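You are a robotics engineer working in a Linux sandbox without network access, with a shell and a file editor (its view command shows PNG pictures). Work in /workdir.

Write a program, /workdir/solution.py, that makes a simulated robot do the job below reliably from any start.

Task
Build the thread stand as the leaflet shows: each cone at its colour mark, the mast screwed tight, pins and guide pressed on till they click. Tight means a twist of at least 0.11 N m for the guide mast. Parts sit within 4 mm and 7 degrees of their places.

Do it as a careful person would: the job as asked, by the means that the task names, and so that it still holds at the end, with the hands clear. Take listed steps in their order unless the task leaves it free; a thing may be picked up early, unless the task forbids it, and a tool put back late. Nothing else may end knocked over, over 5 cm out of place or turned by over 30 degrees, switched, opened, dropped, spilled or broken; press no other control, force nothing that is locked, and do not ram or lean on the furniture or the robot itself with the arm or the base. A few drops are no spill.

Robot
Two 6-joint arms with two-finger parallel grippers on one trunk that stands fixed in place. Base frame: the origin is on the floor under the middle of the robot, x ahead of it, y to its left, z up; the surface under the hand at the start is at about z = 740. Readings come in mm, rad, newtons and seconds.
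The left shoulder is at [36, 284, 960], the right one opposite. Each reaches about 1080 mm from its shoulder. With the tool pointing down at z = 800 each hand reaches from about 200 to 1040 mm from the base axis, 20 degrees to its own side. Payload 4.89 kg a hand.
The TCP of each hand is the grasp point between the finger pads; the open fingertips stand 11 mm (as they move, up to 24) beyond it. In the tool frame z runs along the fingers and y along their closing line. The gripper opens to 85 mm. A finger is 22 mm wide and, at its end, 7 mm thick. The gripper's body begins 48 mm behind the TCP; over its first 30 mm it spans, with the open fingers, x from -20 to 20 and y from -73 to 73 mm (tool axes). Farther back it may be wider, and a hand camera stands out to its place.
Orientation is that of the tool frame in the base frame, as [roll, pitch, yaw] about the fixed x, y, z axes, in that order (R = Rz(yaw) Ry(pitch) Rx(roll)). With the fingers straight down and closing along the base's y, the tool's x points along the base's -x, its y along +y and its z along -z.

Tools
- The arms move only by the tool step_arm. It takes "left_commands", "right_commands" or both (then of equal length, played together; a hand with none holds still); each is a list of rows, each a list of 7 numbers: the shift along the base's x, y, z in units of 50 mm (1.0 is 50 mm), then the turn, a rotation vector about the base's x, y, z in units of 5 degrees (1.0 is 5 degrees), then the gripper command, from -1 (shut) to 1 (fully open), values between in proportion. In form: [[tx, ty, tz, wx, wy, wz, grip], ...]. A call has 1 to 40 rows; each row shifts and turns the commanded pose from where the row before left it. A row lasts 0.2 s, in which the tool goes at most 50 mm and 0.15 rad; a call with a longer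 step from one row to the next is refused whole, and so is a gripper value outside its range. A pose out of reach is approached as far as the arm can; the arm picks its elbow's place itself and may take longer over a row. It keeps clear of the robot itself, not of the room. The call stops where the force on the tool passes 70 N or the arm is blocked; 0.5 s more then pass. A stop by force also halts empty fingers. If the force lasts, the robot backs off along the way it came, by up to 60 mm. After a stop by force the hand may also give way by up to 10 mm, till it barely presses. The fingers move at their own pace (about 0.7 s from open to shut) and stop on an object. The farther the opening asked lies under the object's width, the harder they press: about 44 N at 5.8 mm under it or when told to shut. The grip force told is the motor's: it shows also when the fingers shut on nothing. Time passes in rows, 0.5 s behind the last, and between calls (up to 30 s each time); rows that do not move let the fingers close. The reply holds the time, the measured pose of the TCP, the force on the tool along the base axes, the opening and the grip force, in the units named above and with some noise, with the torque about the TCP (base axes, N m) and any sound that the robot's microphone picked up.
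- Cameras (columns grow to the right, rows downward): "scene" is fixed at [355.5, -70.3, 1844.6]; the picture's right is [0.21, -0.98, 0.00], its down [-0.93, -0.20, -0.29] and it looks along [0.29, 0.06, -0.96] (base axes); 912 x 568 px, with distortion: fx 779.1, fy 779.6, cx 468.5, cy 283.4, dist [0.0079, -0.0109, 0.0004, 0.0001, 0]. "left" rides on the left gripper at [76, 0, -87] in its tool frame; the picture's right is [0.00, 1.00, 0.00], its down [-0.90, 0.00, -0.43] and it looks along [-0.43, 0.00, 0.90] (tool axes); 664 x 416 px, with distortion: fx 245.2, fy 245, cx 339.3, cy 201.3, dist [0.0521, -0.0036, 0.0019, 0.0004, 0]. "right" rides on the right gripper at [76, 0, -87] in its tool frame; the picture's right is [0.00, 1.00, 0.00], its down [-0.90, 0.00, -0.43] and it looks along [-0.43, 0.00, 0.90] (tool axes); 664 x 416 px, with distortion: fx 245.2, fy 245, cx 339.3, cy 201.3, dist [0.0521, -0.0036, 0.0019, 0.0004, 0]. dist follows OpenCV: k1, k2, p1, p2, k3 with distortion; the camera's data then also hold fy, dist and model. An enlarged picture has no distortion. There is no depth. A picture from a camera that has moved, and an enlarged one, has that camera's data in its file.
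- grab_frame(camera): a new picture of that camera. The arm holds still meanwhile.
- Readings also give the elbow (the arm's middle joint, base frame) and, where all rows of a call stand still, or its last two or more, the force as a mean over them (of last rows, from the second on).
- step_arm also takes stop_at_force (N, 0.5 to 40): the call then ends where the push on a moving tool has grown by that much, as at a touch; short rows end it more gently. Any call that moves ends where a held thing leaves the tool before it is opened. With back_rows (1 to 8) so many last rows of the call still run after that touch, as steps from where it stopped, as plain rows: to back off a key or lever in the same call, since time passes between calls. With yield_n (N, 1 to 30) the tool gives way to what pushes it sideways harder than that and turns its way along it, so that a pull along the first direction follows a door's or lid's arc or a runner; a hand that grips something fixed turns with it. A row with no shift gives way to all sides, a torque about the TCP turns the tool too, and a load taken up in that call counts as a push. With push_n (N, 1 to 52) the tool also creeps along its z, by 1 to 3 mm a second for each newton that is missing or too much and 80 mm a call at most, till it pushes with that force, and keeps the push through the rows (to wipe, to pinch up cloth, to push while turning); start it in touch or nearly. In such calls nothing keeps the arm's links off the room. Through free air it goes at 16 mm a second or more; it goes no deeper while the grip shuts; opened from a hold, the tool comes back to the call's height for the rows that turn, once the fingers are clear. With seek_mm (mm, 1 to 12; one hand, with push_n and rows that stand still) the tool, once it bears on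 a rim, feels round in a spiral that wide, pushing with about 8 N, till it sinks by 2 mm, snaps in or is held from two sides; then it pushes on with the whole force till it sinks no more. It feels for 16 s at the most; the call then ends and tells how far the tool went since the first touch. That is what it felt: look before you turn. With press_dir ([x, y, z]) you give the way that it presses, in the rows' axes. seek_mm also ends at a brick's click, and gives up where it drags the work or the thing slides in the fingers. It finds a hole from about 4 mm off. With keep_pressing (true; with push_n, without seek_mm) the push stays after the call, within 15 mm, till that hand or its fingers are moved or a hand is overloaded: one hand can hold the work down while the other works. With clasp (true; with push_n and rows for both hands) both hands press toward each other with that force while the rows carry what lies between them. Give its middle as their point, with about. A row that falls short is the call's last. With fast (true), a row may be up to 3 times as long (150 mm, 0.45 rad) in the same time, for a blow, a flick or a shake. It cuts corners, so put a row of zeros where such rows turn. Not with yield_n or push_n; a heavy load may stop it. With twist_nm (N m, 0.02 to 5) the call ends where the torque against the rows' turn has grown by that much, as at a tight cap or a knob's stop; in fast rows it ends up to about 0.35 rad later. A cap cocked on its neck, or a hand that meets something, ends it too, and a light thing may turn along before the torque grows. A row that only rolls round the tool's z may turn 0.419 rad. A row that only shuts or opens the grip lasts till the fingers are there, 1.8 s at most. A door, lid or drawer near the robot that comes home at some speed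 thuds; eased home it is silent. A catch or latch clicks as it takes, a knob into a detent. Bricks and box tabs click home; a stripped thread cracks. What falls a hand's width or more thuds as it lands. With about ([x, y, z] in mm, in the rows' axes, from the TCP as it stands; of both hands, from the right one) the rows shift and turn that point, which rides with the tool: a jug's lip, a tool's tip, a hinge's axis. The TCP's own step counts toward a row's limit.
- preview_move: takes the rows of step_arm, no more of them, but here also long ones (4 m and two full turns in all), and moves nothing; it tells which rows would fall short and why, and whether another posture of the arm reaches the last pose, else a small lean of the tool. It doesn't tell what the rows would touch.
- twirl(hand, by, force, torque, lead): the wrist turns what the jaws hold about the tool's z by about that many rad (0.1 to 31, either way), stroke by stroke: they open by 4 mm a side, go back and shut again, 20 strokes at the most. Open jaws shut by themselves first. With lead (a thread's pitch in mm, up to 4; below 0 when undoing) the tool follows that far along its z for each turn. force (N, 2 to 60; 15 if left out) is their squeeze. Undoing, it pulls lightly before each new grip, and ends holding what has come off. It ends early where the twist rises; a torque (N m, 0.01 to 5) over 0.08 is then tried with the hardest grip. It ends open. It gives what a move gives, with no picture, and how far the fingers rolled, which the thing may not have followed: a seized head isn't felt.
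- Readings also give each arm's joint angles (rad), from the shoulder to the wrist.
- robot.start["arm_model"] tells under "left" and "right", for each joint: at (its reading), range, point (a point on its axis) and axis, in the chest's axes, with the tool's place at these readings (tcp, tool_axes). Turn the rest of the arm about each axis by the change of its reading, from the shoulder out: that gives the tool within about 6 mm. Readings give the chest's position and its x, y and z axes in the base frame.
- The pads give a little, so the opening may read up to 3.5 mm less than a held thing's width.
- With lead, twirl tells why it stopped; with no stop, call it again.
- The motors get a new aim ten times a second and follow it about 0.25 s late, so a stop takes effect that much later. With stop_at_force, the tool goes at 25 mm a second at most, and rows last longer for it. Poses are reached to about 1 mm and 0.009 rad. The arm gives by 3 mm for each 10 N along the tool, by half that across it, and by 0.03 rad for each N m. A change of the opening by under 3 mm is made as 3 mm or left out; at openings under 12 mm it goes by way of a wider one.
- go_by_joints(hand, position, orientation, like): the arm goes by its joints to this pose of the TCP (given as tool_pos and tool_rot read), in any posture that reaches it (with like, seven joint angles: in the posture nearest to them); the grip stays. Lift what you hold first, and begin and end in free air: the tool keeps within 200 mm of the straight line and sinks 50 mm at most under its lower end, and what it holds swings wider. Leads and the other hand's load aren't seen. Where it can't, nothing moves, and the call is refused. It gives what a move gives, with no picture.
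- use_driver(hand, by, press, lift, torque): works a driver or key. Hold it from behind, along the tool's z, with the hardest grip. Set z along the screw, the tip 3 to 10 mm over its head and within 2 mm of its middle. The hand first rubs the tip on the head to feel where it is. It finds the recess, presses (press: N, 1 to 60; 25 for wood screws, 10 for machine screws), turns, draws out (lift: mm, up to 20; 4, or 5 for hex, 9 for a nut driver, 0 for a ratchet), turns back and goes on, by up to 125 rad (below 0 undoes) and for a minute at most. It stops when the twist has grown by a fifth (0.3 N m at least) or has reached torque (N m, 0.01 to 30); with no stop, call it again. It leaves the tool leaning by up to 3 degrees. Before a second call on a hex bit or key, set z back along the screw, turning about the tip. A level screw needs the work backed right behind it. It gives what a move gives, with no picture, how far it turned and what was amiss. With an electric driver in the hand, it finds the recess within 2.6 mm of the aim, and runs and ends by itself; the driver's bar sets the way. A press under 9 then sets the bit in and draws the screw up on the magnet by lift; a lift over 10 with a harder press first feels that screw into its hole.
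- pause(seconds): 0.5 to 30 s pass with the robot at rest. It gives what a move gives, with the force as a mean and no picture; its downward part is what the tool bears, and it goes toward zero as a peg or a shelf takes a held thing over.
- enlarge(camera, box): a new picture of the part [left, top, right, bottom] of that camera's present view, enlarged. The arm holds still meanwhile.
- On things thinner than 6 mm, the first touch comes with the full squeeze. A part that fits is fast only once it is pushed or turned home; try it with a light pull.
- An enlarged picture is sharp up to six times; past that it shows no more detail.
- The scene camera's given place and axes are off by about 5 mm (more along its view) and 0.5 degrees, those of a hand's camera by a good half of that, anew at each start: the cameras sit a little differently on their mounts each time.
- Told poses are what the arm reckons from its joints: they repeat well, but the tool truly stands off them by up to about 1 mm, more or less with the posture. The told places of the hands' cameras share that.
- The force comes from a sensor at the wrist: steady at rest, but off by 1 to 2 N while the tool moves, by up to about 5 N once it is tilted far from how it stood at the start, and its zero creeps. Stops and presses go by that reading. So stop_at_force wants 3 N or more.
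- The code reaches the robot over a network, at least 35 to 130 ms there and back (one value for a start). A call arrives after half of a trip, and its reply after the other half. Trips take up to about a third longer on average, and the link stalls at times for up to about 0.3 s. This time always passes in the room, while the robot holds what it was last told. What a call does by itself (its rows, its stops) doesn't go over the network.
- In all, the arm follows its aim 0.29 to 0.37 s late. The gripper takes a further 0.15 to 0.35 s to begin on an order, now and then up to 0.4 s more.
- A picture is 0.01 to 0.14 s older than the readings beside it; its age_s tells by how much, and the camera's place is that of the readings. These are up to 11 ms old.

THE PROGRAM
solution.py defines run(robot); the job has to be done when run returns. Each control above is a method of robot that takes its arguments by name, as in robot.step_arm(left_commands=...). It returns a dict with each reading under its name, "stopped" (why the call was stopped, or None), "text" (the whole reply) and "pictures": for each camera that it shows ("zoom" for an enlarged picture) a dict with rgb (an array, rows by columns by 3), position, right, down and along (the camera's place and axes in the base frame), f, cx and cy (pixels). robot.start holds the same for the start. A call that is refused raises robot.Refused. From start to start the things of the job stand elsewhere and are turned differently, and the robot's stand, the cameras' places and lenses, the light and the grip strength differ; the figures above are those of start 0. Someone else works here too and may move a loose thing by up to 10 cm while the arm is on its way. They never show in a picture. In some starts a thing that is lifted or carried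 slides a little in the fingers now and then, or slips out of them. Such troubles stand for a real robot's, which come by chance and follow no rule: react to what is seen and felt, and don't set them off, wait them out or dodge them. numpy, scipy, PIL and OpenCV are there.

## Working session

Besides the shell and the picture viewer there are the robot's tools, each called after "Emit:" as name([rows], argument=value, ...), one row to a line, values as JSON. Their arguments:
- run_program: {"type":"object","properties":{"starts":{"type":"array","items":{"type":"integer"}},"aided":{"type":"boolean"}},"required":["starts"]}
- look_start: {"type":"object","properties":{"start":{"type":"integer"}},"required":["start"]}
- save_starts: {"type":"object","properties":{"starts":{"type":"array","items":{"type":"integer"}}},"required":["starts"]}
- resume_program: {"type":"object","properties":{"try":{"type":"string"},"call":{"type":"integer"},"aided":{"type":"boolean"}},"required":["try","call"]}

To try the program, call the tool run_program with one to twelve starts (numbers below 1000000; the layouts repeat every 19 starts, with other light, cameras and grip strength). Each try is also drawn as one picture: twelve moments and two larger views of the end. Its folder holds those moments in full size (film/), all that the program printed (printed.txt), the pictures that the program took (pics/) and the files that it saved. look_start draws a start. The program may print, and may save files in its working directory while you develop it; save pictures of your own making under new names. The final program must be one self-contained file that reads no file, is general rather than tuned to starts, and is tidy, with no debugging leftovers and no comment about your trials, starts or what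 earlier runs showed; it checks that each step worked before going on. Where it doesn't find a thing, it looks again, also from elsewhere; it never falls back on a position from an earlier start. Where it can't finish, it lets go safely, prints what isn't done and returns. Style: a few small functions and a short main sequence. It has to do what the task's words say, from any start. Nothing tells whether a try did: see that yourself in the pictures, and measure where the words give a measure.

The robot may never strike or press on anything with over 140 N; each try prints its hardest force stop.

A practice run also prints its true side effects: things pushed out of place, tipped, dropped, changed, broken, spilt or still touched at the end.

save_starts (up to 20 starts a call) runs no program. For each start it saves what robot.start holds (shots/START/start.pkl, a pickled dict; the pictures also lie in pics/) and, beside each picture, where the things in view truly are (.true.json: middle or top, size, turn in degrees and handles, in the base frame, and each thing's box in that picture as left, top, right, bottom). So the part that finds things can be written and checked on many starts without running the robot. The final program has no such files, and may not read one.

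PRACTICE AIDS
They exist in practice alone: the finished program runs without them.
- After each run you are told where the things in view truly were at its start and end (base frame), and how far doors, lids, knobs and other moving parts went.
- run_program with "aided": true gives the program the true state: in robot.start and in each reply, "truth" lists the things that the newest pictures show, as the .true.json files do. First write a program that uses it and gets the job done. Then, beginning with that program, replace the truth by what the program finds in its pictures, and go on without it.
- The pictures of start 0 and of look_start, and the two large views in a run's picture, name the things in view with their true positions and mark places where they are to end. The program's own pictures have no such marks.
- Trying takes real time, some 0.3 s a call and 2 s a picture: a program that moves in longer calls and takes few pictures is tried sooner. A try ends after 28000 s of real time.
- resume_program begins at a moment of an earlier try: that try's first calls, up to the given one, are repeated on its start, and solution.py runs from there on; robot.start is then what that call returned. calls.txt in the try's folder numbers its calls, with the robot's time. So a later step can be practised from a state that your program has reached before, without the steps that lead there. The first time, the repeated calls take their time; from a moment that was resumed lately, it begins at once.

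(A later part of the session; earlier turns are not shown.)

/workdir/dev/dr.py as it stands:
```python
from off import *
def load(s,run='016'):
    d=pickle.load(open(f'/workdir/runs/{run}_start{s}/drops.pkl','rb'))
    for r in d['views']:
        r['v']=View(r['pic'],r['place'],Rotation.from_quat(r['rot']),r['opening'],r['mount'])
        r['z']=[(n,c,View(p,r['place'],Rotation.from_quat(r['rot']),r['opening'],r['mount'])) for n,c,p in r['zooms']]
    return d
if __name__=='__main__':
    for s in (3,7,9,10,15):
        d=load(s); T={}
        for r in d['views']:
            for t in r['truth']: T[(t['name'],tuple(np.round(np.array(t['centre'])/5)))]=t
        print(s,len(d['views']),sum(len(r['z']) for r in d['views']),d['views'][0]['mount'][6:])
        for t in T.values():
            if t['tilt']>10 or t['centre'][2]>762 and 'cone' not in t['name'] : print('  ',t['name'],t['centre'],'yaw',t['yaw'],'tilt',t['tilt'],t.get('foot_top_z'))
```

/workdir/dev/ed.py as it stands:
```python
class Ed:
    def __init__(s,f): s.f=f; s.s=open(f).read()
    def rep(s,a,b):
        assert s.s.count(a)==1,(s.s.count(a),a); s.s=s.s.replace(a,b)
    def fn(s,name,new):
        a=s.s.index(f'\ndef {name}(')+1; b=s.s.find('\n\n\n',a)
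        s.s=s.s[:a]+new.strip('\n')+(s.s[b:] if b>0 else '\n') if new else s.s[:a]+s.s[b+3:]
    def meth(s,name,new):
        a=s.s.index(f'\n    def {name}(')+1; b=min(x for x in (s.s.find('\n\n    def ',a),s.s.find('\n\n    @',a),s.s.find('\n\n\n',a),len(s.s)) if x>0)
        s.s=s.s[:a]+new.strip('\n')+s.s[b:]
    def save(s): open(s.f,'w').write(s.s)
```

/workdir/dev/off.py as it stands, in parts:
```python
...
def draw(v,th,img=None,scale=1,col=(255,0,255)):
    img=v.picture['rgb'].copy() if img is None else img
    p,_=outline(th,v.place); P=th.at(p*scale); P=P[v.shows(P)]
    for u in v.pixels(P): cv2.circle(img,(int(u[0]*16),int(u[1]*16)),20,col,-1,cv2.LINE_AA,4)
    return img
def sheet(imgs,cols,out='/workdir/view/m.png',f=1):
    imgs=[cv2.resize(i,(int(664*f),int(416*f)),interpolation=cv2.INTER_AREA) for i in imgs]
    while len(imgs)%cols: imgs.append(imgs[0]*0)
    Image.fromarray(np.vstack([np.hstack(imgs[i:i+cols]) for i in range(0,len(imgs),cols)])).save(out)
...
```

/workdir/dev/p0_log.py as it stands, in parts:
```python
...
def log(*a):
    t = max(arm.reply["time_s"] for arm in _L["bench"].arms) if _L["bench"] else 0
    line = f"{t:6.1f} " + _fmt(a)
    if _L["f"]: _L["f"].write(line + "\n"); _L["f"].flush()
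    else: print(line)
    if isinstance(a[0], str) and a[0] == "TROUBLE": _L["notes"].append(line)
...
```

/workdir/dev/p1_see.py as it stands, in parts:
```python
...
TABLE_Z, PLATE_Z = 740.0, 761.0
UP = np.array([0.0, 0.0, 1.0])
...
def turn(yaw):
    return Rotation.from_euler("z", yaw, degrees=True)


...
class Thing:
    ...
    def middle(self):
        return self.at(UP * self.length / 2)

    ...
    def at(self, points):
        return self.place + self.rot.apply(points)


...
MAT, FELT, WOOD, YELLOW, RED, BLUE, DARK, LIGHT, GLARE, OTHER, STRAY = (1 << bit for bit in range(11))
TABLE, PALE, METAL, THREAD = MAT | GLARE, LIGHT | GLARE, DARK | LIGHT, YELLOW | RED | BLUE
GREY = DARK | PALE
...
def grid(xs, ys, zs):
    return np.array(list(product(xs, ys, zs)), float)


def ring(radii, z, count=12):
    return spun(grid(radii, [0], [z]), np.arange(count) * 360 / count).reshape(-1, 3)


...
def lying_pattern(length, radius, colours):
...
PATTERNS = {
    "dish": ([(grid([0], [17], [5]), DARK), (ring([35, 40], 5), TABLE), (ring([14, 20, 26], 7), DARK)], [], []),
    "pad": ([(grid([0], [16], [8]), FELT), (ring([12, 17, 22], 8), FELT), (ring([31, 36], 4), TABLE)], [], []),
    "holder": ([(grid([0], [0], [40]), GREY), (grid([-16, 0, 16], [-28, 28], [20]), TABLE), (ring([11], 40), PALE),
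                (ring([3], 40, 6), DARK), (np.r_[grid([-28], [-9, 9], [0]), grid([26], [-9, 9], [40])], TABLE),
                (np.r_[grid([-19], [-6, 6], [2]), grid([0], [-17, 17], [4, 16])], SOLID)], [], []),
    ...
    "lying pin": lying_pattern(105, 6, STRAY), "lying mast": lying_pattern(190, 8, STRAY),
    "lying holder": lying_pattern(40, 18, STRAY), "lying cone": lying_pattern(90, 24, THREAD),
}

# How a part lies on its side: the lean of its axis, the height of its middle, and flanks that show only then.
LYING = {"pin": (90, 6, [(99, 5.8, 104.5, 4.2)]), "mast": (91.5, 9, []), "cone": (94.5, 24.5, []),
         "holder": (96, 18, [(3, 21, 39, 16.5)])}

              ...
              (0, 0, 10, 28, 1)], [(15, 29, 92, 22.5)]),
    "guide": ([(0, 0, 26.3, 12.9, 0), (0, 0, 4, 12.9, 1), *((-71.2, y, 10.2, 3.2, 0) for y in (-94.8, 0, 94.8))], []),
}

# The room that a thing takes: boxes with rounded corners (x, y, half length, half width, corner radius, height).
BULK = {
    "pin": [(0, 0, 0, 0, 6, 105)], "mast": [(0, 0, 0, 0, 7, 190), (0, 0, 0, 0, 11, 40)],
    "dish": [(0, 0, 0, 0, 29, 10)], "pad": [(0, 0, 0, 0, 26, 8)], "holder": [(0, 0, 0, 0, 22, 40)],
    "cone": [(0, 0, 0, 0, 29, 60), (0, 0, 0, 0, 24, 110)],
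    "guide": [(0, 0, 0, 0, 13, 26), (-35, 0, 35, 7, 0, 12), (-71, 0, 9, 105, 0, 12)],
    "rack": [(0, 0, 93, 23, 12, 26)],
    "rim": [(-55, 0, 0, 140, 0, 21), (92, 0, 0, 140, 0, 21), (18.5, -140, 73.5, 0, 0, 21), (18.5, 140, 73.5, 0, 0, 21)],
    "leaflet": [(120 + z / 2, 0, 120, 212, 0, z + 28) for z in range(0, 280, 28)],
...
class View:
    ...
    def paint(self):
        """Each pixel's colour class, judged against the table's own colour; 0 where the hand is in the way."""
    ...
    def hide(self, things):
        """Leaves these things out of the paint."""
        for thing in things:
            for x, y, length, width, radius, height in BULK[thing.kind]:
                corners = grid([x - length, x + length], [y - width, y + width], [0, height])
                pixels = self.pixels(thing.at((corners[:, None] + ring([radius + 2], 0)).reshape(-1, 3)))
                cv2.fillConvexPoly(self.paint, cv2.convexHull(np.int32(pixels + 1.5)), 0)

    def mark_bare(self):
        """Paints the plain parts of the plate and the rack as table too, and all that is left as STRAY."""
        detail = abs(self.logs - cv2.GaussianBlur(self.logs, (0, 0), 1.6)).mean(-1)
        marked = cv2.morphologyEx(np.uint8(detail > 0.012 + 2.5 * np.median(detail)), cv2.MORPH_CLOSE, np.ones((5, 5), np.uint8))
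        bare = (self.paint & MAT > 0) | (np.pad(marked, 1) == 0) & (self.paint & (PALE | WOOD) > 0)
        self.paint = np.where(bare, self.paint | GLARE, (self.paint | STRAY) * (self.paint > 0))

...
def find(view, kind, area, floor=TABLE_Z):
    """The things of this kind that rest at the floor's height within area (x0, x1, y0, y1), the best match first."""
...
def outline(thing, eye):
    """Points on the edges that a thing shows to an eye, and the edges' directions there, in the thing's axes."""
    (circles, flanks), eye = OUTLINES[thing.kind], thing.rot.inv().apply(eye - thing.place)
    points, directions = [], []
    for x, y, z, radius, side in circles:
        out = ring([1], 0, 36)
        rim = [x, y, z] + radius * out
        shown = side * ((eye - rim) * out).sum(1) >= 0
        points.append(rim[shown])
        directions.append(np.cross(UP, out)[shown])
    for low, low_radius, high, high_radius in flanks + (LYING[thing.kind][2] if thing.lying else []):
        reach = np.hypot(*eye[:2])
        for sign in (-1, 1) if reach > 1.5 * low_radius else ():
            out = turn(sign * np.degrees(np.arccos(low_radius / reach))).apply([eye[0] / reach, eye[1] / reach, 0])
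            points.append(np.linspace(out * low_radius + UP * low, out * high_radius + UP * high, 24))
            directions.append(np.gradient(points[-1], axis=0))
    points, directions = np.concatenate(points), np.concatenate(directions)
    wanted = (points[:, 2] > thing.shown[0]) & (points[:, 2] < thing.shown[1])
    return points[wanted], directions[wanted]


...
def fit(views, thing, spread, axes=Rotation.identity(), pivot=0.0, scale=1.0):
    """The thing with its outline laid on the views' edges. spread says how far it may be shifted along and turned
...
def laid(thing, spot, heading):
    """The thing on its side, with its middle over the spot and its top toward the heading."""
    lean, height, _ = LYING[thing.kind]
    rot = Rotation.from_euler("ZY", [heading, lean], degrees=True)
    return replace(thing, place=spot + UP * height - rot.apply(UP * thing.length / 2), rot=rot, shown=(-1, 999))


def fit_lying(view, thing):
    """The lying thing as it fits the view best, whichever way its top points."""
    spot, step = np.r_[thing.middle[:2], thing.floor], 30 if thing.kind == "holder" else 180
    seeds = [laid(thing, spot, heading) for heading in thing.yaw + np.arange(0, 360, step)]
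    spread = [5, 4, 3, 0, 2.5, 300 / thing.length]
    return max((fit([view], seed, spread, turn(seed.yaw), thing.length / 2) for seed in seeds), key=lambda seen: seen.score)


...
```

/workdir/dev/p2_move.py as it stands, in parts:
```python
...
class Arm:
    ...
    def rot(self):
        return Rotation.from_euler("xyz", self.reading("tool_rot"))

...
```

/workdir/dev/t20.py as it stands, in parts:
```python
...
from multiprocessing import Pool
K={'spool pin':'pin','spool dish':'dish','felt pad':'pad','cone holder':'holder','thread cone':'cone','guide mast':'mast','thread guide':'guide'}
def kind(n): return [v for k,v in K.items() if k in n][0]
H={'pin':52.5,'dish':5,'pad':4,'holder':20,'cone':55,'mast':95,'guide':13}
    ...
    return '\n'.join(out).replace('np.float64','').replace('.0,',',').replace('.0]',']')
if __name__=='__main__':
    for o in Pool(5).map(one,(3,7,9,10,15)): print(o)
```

```bash
cd /workdir/dev && python3 - <<'E'
from ed import Ed
e=Ed('p1_see.py')
e.fn('strays','''def on_plate(plate, place, margin):
    return (abs(plate.rot.inv().apply(place - plate.at([18.5, 0, 0]))[:2]) < np.add([73.5, 140], margin)).all()


def strays(view, kind, plate):
    """What may be a part of this kind, standing or lying, on the table or the plate; the likeliest first."""
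    (x, y, _), things = plate.place, []
    areas = {TABLE_Z: (x - 215, x + 440, y - 605, y + 605), PLATE_Z: (x - 65, x + 102, y - 150, y + 150)}
    for name, (floor, area) in product([name for name in PATTERNS if name.endswith(kind)], areas.items()):
        for match in find(view, name, area, floor):
            thing = replace(match, kind=kind)
            if floor == PLATE_Z or not on_plate(plate, match.place, 0):
                things.append(thing if name == kind else laid(thing, match.place, match.yaw))
    return sorted(things, key=lambda thing: -thing.score)''')
e.fn('fit_lying','''def fit_posture(view, thing):
    """The part as it fits the view best, standing or lying and whichever way its top points."""
    spot, fits = np.r_[thing.middle[:2], thing.floor], []
    if not thing.lying or thing.kind == "holder":
        standing = replace(thing, place=spot, rot=turn(thing.yaw))
        fits.append(fit([view], standing, [5, 5, 0, 0, 0, 2.5 * (thing.kind == "guide")]))
    if thing.lying or thing.kind == "holder":
        for heading in thing.yaw + np.arange(0, 360, 30 if thing.kind == "holder" else 180):
            spread = [10 if thing.length > 50 else 4, 4, 3, 0, 2.5, 300 / thing.length]
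            fits.append(fit([view], laid(thing, spot, heading), spread, turn(heading), thing.length / 2))
    log("   postures", sorted(round(seen.score, 2) for seen in fits)[::-1][:3])  #DBG
    return max(fits, key=lambda seen: seen.score)''')
e.save()
E
cat > t21.py <<'E'
from t20 import *
import p1_see
def one(s):
    d=load(s); T={}; out=[]; imgs=[]; last=[None]
    p1_see.log=lambda *a:last.__setitem__(0,a[-1])
    for r in d['views']:
        for t in r['truth']: T[(t['name'],tuple(np.round(np.array(t['centre'])/5)))]=t
    T=list(T.values()); plate=Thing('plate',d['plate'])
    fell=[t for t in T if t['centre'][2]>700 and (t['tilt']>10 or t['centre'][2]-H[kind(t['name'])]>755)]
    known=[Thing(k,p,turn(y)) for k,p,y in d['known'] if k!='pin']+[Thing('rim',d['plate'])]
    known+=[Thing(kind(t['name']),np.array(t['centre'])-UP*H[kind(t['name'])]) for t in T if t not in fell and 'thread guide' not in t['name']]
    for i,r in enumerate(d['views'][:8]):
        v=r['v']; v.mark_bare(); v.hide(known)
        for n,c,z in r['z']:
            k=kind(n); t=min(T,key=lambda t:np.linalg.norm(t['centre']-c))
            C=strays(v,k,plate); near=[x for x in C if np.linalg.norm(x.middle-c)<32]
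            if not near: out.append(f'{s} v{i} {k} {c} t{t["tilt"]} none'); continue
            fs=[(fit_posture(z,x),last[0],x) for x in near[:2]]; f,sc,x=max(fs,key=lambda f:f[0].score)
            out.append(f'{s} v{i} {k} {c} t{t["tilt"]} rank{C.index(x)} p{x.score:.2f} err{(f.middle-c-r["mount"][6:]).round()} lean{np.degrees(np.arccos(f.rot.apply(UP)[2])):.0f} {sc}')
            imgs.append(draw(z,f))
    return '\n'.join(out).replace('. ',' ').replace('.]',']'),imgs
if __name__=='__main__':
    I=[]
    for o,im in Pool(5).map(one,(3,7,9,10,15)): print(o); I+=im
    sheet(I[:42],7,f=0.42)
E
time OMP_NUM_THREADS=1 python3 t21.py
```

```text
3 v0 pin [503 373 746] t90 rank1 p1.00 err[ 3  1 -2] lean87 [0.65, 0.6]
3 v1 pin [616 224 746] t90 rank0 p1.00 err[ 2 -1 -3] lean88 [0.64, 0.53]
3 v3 cone [ 748 -114  764] t94 rank0 p1.00 err[ 4 -2  1] lean87 [0.6, 0.48]
3 v3 mast [734 130 770] t91 rank0 p0.92 err[ 0 -4  1] lean93 [0.49, 0.23]
3 v4 dish [687 158 766] t0 rank0 p0.54 err[-1  1 -0] lean0 [0.9]
3 v4 pin [616 224 746] t90 rank0 p1.00 err[ 1  0 -4] lean90 [0.62, 0.42]
3 v5 holder [ 666 -299  758] t96 rank16 p0.49 err[-1  2 -0] lean94 [0.4, 0.4, 0.35]
3 v6 holder [ 677 -157  758] t96 rank17 p0.53 err[-1 -0  1] lean95 [0.39, 0.39, 0.39]
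3 v6 holder [ 666 -299  758] t96 rank14 p0.67 err[ 2  2 -1] lean92 [0.56, 0.53, 0.52]
3 v6 cone [ 769 -251  765] t94 rank0 p1.00 err[ 1  1 -4] lean92 [0.72, 0.37]
3 v7 cone [ 748 -114  764] t94 rank1 p0.86 err[-1  2 -2] lean89 [0.46, 0.45]
3 v7 cone [ 769 -251  765] t94 rank0 p1.00 err[-1 -1 -4] lean87 [0.63, 0.41]
7 v3 cone [ 843 -181  765] t94 rank0 p0.81 err[-5 -2 -5] lean100 [0.36, 0.28]
7 v3 mast [772 -51 749] t91 rank0 p1.00 err[-2 -3  3] lean92 [0.33, 0.14]
7 v4 dish [664 -50 766] t0 rank0 p0.69 err[ 1 -1 -1] lean0 [0.74]
7 v4 pad [620 -71 770] t13 rank0 p0.80 err[ 1  0 -6] lean0 [0.65]
7 v4 pin [627  71 746] t90 rank1 p1.00 err[ 2 -0 -5] lean91 [0.6, 0.42]
7 v4 pin [ 565 -176  746] t90 rank4 p0.81 err[-5 -2 -1] lean92 [0.39, 0.3]
7 v6 holder [ 640 -276  758] t96 rank10 p0.68 err[  5 -10   0] lean97 [0.42, 0.37, 0.34]
7 v6 holder [ 705 -308  758] t96 rank7 p0.78 err[ 1  3 -5] lean89 [0.51, 0.43, 0.4]
7 v7 holder [ 705 -308  758] t96 rank10 p0.50 err[ 8 -3 -5] lean96 [0.43, 0.43, 0.32]
9 v0 pin [717 127 746] t90 rank0 p1.00 err[-2  2 -1] lean88 [0.62, 0.61]
9 v1 pin [717 127 746] t90 rank0 p1.00 err[ 0 -0 -2] lean90 [0.67, 0.48]
9 v3 holder [745 -47 785] t0 rank9 p0.44 err[ 1  1 -5] lean0 [0.63, 0.45, 0.44]
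9 v3 mast [ 865 -133  749] t91 rank0 p0.80 err[ 1 -1  4] lean87 [0.27, 0.27]
9 v4 dish [741 -46 766] t0 rank0 p0.43 err[-0  0 -1] lean0 [0.42]
9 v4 holder [ 732 -201  781] t0 rank13 p0.67 err[ 1  0 -1] lean0 [0.64, 0.26, 0.25]
9 v4 cone [523 -83 765] t94 rank0 p0.76 err[10  6 -3] lean96 [0.46, 0.22]
9 v4 pad [ 688 -104  780] t16 rank0 p0.49 err[  4   2 -16] lean0 [0.61]
9 v4 holder [745 -47 785] t0 rank12 p0.69 err[ 2  2 -5] lean0 [0.65, 0.38, 0.38]
9 v4 dish [ 693 -103  775] t19 none
9 v4 holder [ 715 -242  781] t0 rank32 p0.31 err[ 2 -0 -1] lean0 [0.64, 0.28, 0.28]
9 v4 pin [ 697 -121  767] t90 rank4 p0.77 err[ 24 -16   2] lean92 [0.25, 0.16]
10 v2 pin [879 287 772] t90 none
10 v3 dish [897  26 745] t180 rank0 p1.00 err[-0  1 -1] lean0 [0.55]
10 v3 cone [781  56 785] t94 rank1 p0.81 err[  5   4 -19] lean92 [0.45, 0.18]
10 v3 mast [827  -8 749] t91 rank0 p0.93 err[ 3  5 -0] lean89 [0.31, 0.28]
10 v4 holder [ 659 -151  758] t96 rank0 p1.00 err[-2  1  1] lean96 [0.66, 0.63, 0.4]
10 v4 dish [738 101 766] t0 rank0 p0.39 err[-0  1 -1] lean0 [0.61]
10 v4 holder [702  53 781] t0 rank4 p0.71 err[-1  1 -1] lean0 [0.61, 0.38, 0.28]
10 v4 pin [644 -78 765] t68 rank0 p0.76 err[  1   2 -23] lean89 [0.58, 0.47]
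15 v2 holder [781 180 758] t96 rank2 p0.57 err[-3  8 -3] lean99 [0.37, 0.37, 0.24]
15 v3 holder [781 180 758] t96 rank3 p0.67 err[1 0 1] lean97 [0.63, 0.6, 0.39]
15 v3 cone [836 -50 765] t94 rank0 p1.00 err[-2 -1 -4] lean97 [0.73, 0.3]
15 v3 mast [859   1 749] t91 rank0 p0.81 err[-5  1 -1] lean90 [0.36, 0.33]
15 v4 dish [735 -80 766] t0 none
15 v4 dish [738 108 766] t0 rank0 p0.70 err[ 0 -3 -0] lean0 [0.9]
15 v4 pin [578 150 746] t90 rank0 p1.00 err[ 2  2 -5] lean91 [0.59, 0.48]
15 v4 pin [665 -23 767] t90 rank1 p0.86 err[-4 -2 -0] lean86 [0.53, 0.51]
real	2m0.997s
user	3m6.810s
sys	0m15.478s
```

View /workdir/view/m.png

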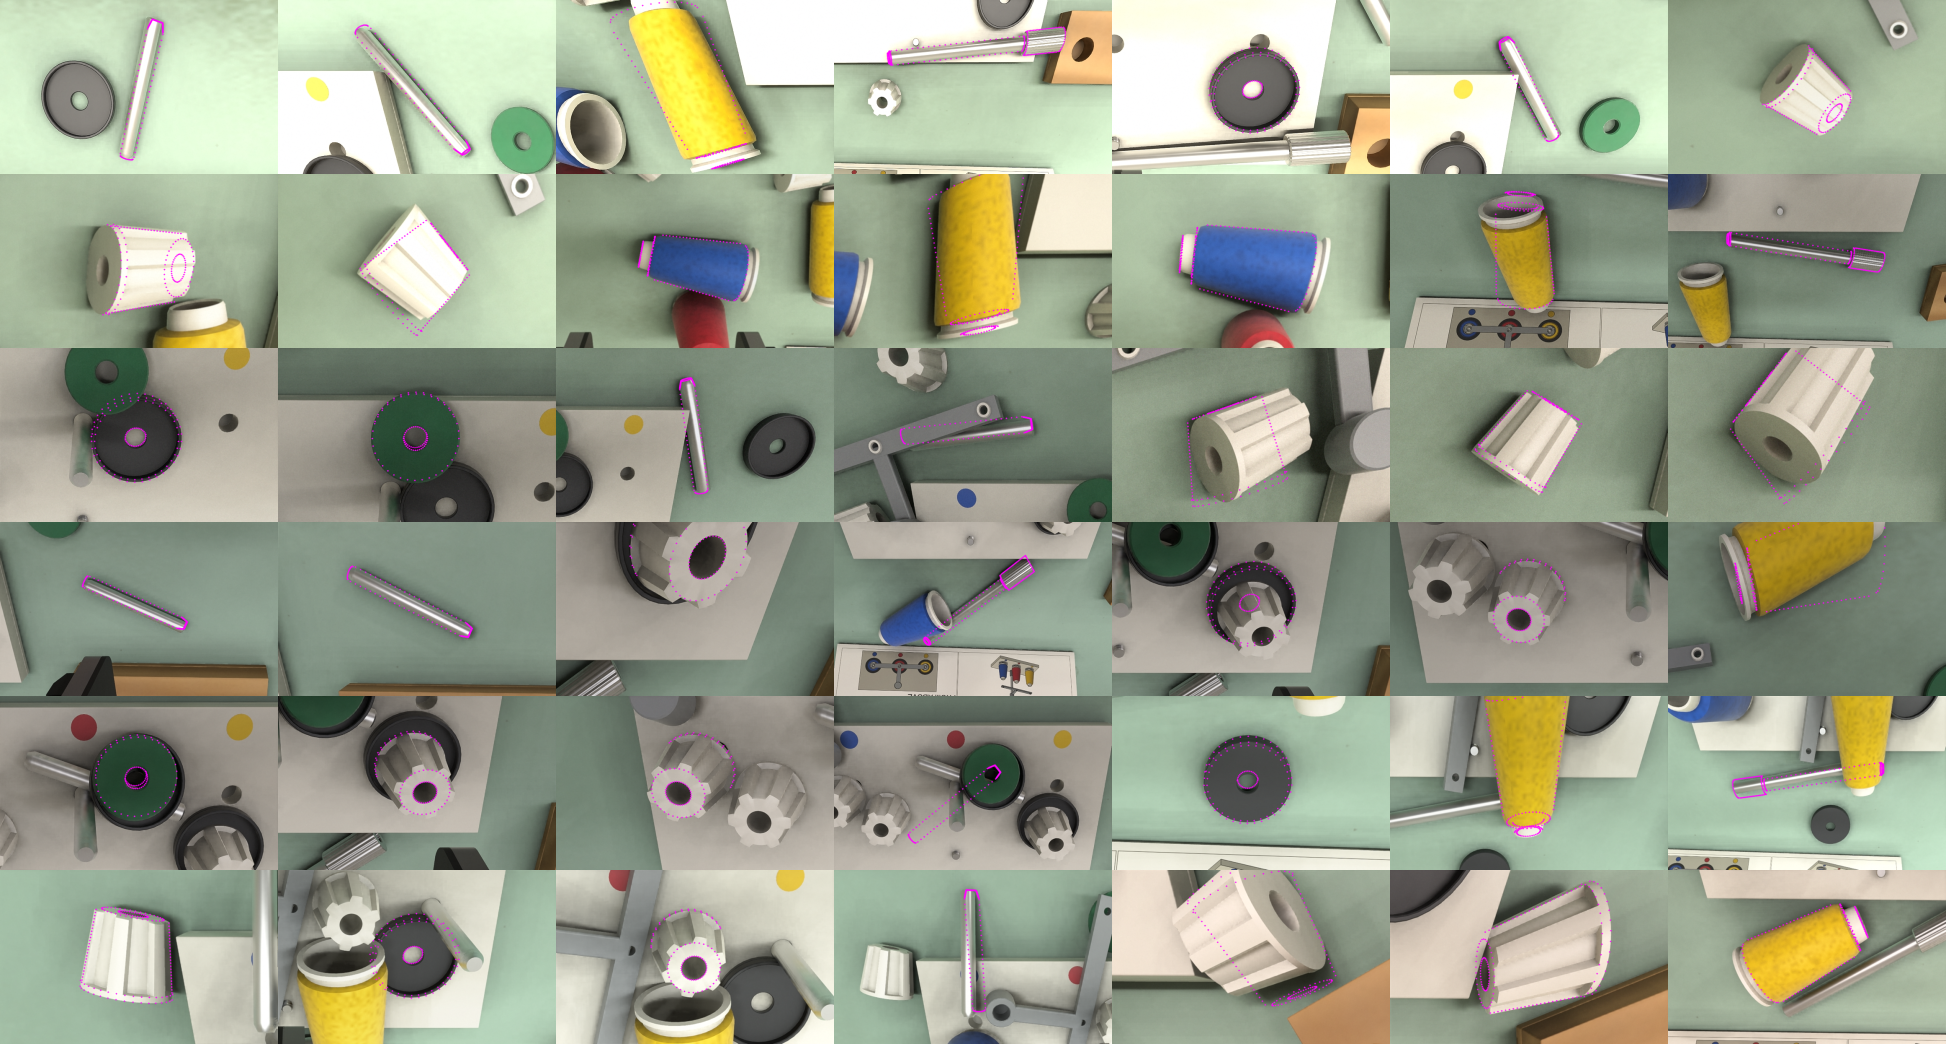

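```bash
cd /workdir/dev && python3 - <<'E'
from ed import Ed
e=Ed('p1_see.py')
e.rep('''# How a part lies on its side: the lean of its axis, the height of its middle, and flanks that show only then.
LYING = {"pin": (90, 6, [(99, 5.8, 104.5, 4.2)]), "mast": (91.5, 9, []), "cone": (94.5, 24.5, []),
         "holder": (96, 18, [(3, 21, 39, 16.5)])}''','''# How a part lies on its side: the lean of its axis, the height of its middle, and where along it to take it.
LYING = {"pin": (90, 6, 62), "mast": (91.5, 9, 90), "cone": (94.5, 24.5, 70), "holder": (96, 18, 23)}''')
e.rep("lean, height, _ = LYING","lean, height, _ = LYING")
e.rep("flanks + (LYING[thing.kind][2] if thing.lying else []):","flanks:")
e.rep("OUTLINES[thing.kind], thing.rot","OUTLINES[\"lying \" * thing.lying + thing.kind], thing.rot")
e.rep('''for y in (-94.8, 0, 94.8))], []),
''','''for y in (-94.8, 0, 94.8))], []),
    "lying pin": ([(0, 0, 105, 4, 1), (0, 0, 0, 5.5, 1)], [(1, 6, 8, 6), (10, 6, 97, 6), (99, 5.8, 104.5, 4.2)]),
    "lying mast": ([(0, 0, 190, 5.4, 1), (0, 0, 0, 11, 1)], [(2, 11, 36, 11), (44, 7, 115, 7), (115, 7, 186, 7)]),
    "lying holder": ([(0, 0, 40, 14, 1), (0, 0, 0, 21.7, 1)], [(3, 21, 39, 15)]),
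    "lying cone": ([(0, 0, 110, 13, 1), (0, 0, 0, 28, 1), (0, 0, 10, 28, 1), (0, 0, 99.5, 19.8, 1)],
                   [(15, 29, 92, 22.5), (101, 14, 109, 13)]),
''')
e.rep('''    "lying holder": lying_pattern(40, 18, STRAY), "lying cone": lying_pattern(90, 24, THREAD),''','''    "lying cone": lying_pattern(90, 24, THREAD),
    "lying holder": ([(grid([0], [0], [18]), STRAY), (ring([7, 14], 18), STRAY), (ring([10], 18), GREY),
                      (ring([36], 18), TABLE)], [], []),''')
e.meth('hide','''    def cover(self, things):
        """The pixels of the paint that these things cover."""
        covered = np.zeros(self.paint.shape, np.uint8)
        for thing in things:
            for x, y, length, width, radius, height in BULK[thing.kind]:
                corners = grid([x - length, x + length], [y - width, y + width], [0, height])
                pixels = self.pixels(thing.at((corners[:, None] + ring([radius + 2], 0)).reshape(-1, 3)))
                cv2.fillConvexPoly(covered, cv2.convexHull(np.int32(pixels + 1.5)), 1)
        return covered > 0

    def hide(self, things):
        self.paint = self.paint * ~self.cover(things)''')
e.meth('mark_bare','''    def mark_strays(self, plate):
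        """Paints the bare plate as table too, and what is neither as STRAY."""
        detail = abs(self.logs - cv2.GaussianBlur(self.logs, (0, 0), 1.6)).mean(-1)
        plain = cv2.morphologyEx(np.uint8(detail < 0.012 + 2.5 * np.median(detail)), cv2.MORPH_OPEN, np.ones((7, 7)))
        bare = (self.paint & MAT > 0) | (np.pad(plain, 1) > 0) & (self.paint & PALE > 0) & self.cover([replace(plate, kind="top")])
        self.paint = np.where(bare, self.paint | GLARE, (self.paint | STRAY) * (self.paint > 0))
        self.hide([replace(plate, kind="rim")])''')
e.rep('''    "rim": [''','''    "top": [(18.5, 0, 73.5, 140, 0, 21)],
    "rim": [''')
e.rep('''    return max(fits, key=lambda seen: seen.score)''','''    best = max(fits, key=lambda seen: seen.score)
    return laid(best, np.r_[best.middle[:2], thing.floor], best.yaw) if best.lying else best''')
e.rep("def fit_posture(view, thing):","def fit_posture(views, thing):")
e.rep("fit([view], standing,","fit(views, standing,"); e.rep("fit([view], laid(","fit(views, laid(")
e.save()
E
sed -i 's/v.mark_bare()/v.mark_strays(plate)/; s/fit_posture(z,x)/fit_posture([z],x)/; s/+\[Thing(.rim.,d\[.plate.\])\]//' t21.py
sed -i 's/k=kind(n); t=min/k=kind(n)\n            if k in ("dish","pad") or 0: continue\n            t=min/' t21.py
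time OMP_NUM_THREADS=1 python3 t21.py
```

```text
3 v0 pin [503 373 746] t90 rank1 p1.00 err[ 2  2 -0] lean90 [0.75, 0.69]
3 v1 pin [616 224 746] t90 rank0 p1.00 err[ 2 -0 -0] lean90 [0.68, 0.65]
3 v3 cone [ 748 -114  764] t94 rank0 p1.00 err[ 4 -4  0] lean94 [0.69, 0.27]
3 v3 mast [734 130 770] t91 rank4 p0.92 err[-0 -2 -0] lean92 [0.73, 0.6]
3 v4 pin [616 224 746] t90 rank0 p1.00 err[ 1 -1 -0] lean90 [0.67, 0.59]
3 v5 holder [ 666 -299  758] t96 rank2 p1.00 err[-2  2 -1] lean96 [0.75, 0.74, 0.39]
3 v6 holder [ 677 -157  758] t96 rank1 p0.96 err[-2 -1 -1] lean96 [0.64, 0.48, 0.37]
3 v6 holder [ 666 -299  758] t96 rank0 p1.00 err[-2  1 -1] lean96 [0.74, 0.72, 0.44]
3 v6 cone [ 769 -251  765] t94 rank0 p1.00 err[-0  1 -1] lean94 [0.76, 0.29]
3 v7 cone [ 748 -114  764] t94 rank1 p0.86 err[-2  1 -0] lean94 [0.62, 0.29]
3 v7 cone [ 769 -251  765] t94 rank0 p1.00 err[-1 -0 -1] lean94 [0.73, 0.29]
7 v3 cone [ 843 -181  765] t94 rank0 p0.81 err[-2  1 -2] lean94 [0.42, 0.21]
7 v3 mast [772 -51 749] t91 rank0 p1.00 err[ 6 -0 -1] lean92 [0.48, 0.46]
7 v4 pin [627  71 746] t90 rank0 p1.00 err[ 1 -1 -1] lean90 [0.65, 0.54]
7 v4 pin [ 565 -176  746] t90 rank5 p0.83 err[ -1 -32  -1] lean90 [0.46, 0.41]
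7 v6 holder [ 640 -276  758] t96 rank1 p1.00 err[ 1 -2 -0] lean96 [0.58, 0.53, 0.36]
7 v6 holder [ 705 -308  758] t96 rank0 p1.00 err[ 2  1 -0] lean96 [0.59, 0.53, 0.34]
7 v7 holder [ 705 -308  758] t96 rank0 p0.66 err[ 1  3 -0] lean96 [0.57, 0.45, 0.33]
9 v0 pin [717 127 746] t90 rank0 p1.00 err[-1  1 -1] lean90 [0.73, 0.68]
9 v1 pin [717 127 746] t90 rank0 p1.00 err[-1  1 -1] lean90 [0.61, 0.6]
9 v3 holder [745 -47 785] t0 rank7 p0.39 err[ 1  1 -5] lean0 [0.56, 0.36, 0.25]
9 v3 mast [ 865 -133  749] t91 rank0 p0.79 err[ 6  3 -1] lean92 [0.4, 0.34]
9 v4 holder [ 732 -201  781] t0 rank19 p0.50 err[ 1  0 -1] lean0 [0.63, 0.32, 0.25]
9 v4 cone [523 -83 765] t94 rank0 p0.76 err[ 2 -8 -1] lean95 [0.31, 0.17]
9 v4 holder [745 -47 785] t0 rank7 p0.70 err[ 2  2 -5] lean0 [0.66, 0.36, 0.32]
9 v4 holder [ 715 -242  781] t0 rank15 p0.56 err[ 2 -0 -1] lean0 [0.64, 0.38, 0.37]
9 v4 pin [ 697 -121  767] t90 rank5 p0.77 err[ 23 -17  -1] lean90 [0.19, 0.12]
10 v2 pin [879 287 772] t90 none
10 v3 cone [781  56 785] t94 rank0 p0.81 err[-9  0 -0] lean94 [0.38, 0.22]
10 v3 mast [827  -8 749] t91 rank0 p0.93 err[ 7 -0 -1] lean92 [0.41, 0.39]
10 v4 holder [ 659 -151  758] t96 rank0 p1.00 err[-0 -4 -1] lean96 [0.61, 0.6, 0.34]
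10 v4 holder [702  53 781] t0 rank5 p0.50 err[-1  1 -1] lean0 [0.63, 0.31, 0.28]
10 v4 pin [644 -78 765] t68 rank0 p0.76 err[  1   1 -20] lean90 [0.6, 0.57]
15 v2 holder [781 180 758] t96 rank1 p0.76 err[-6 -2 -0] lean96 [0.58, 0.53, 0.33]
15 v3 holder [781 180 758] t96 rank0 p0.83 err[ 4  6 -0] lean96 [0.51, 0.47, 0.44]
15 v3 cone [836 -50 765] t94 rank0 p1.00 err[-3 -0 -1] lean94 [0.77, 0.31]
15 v3 mast [859   1 749] t91 rank0 p0.88 err[-8 -4 -0] lean92 [0.6, 0.59]
15 v4 pin [578 150 746] t90 rank0 p1.00 err[ 2  1 -0] lean90 [0.6, 0.6]
15 v4 pin [665 -23 767] t90 rank2 p0.86 err[-4 -2 -0] lean90 [0.58, 0.57]
real	0m59.687s
user	1m43.379s
sys	0m8.271s
```

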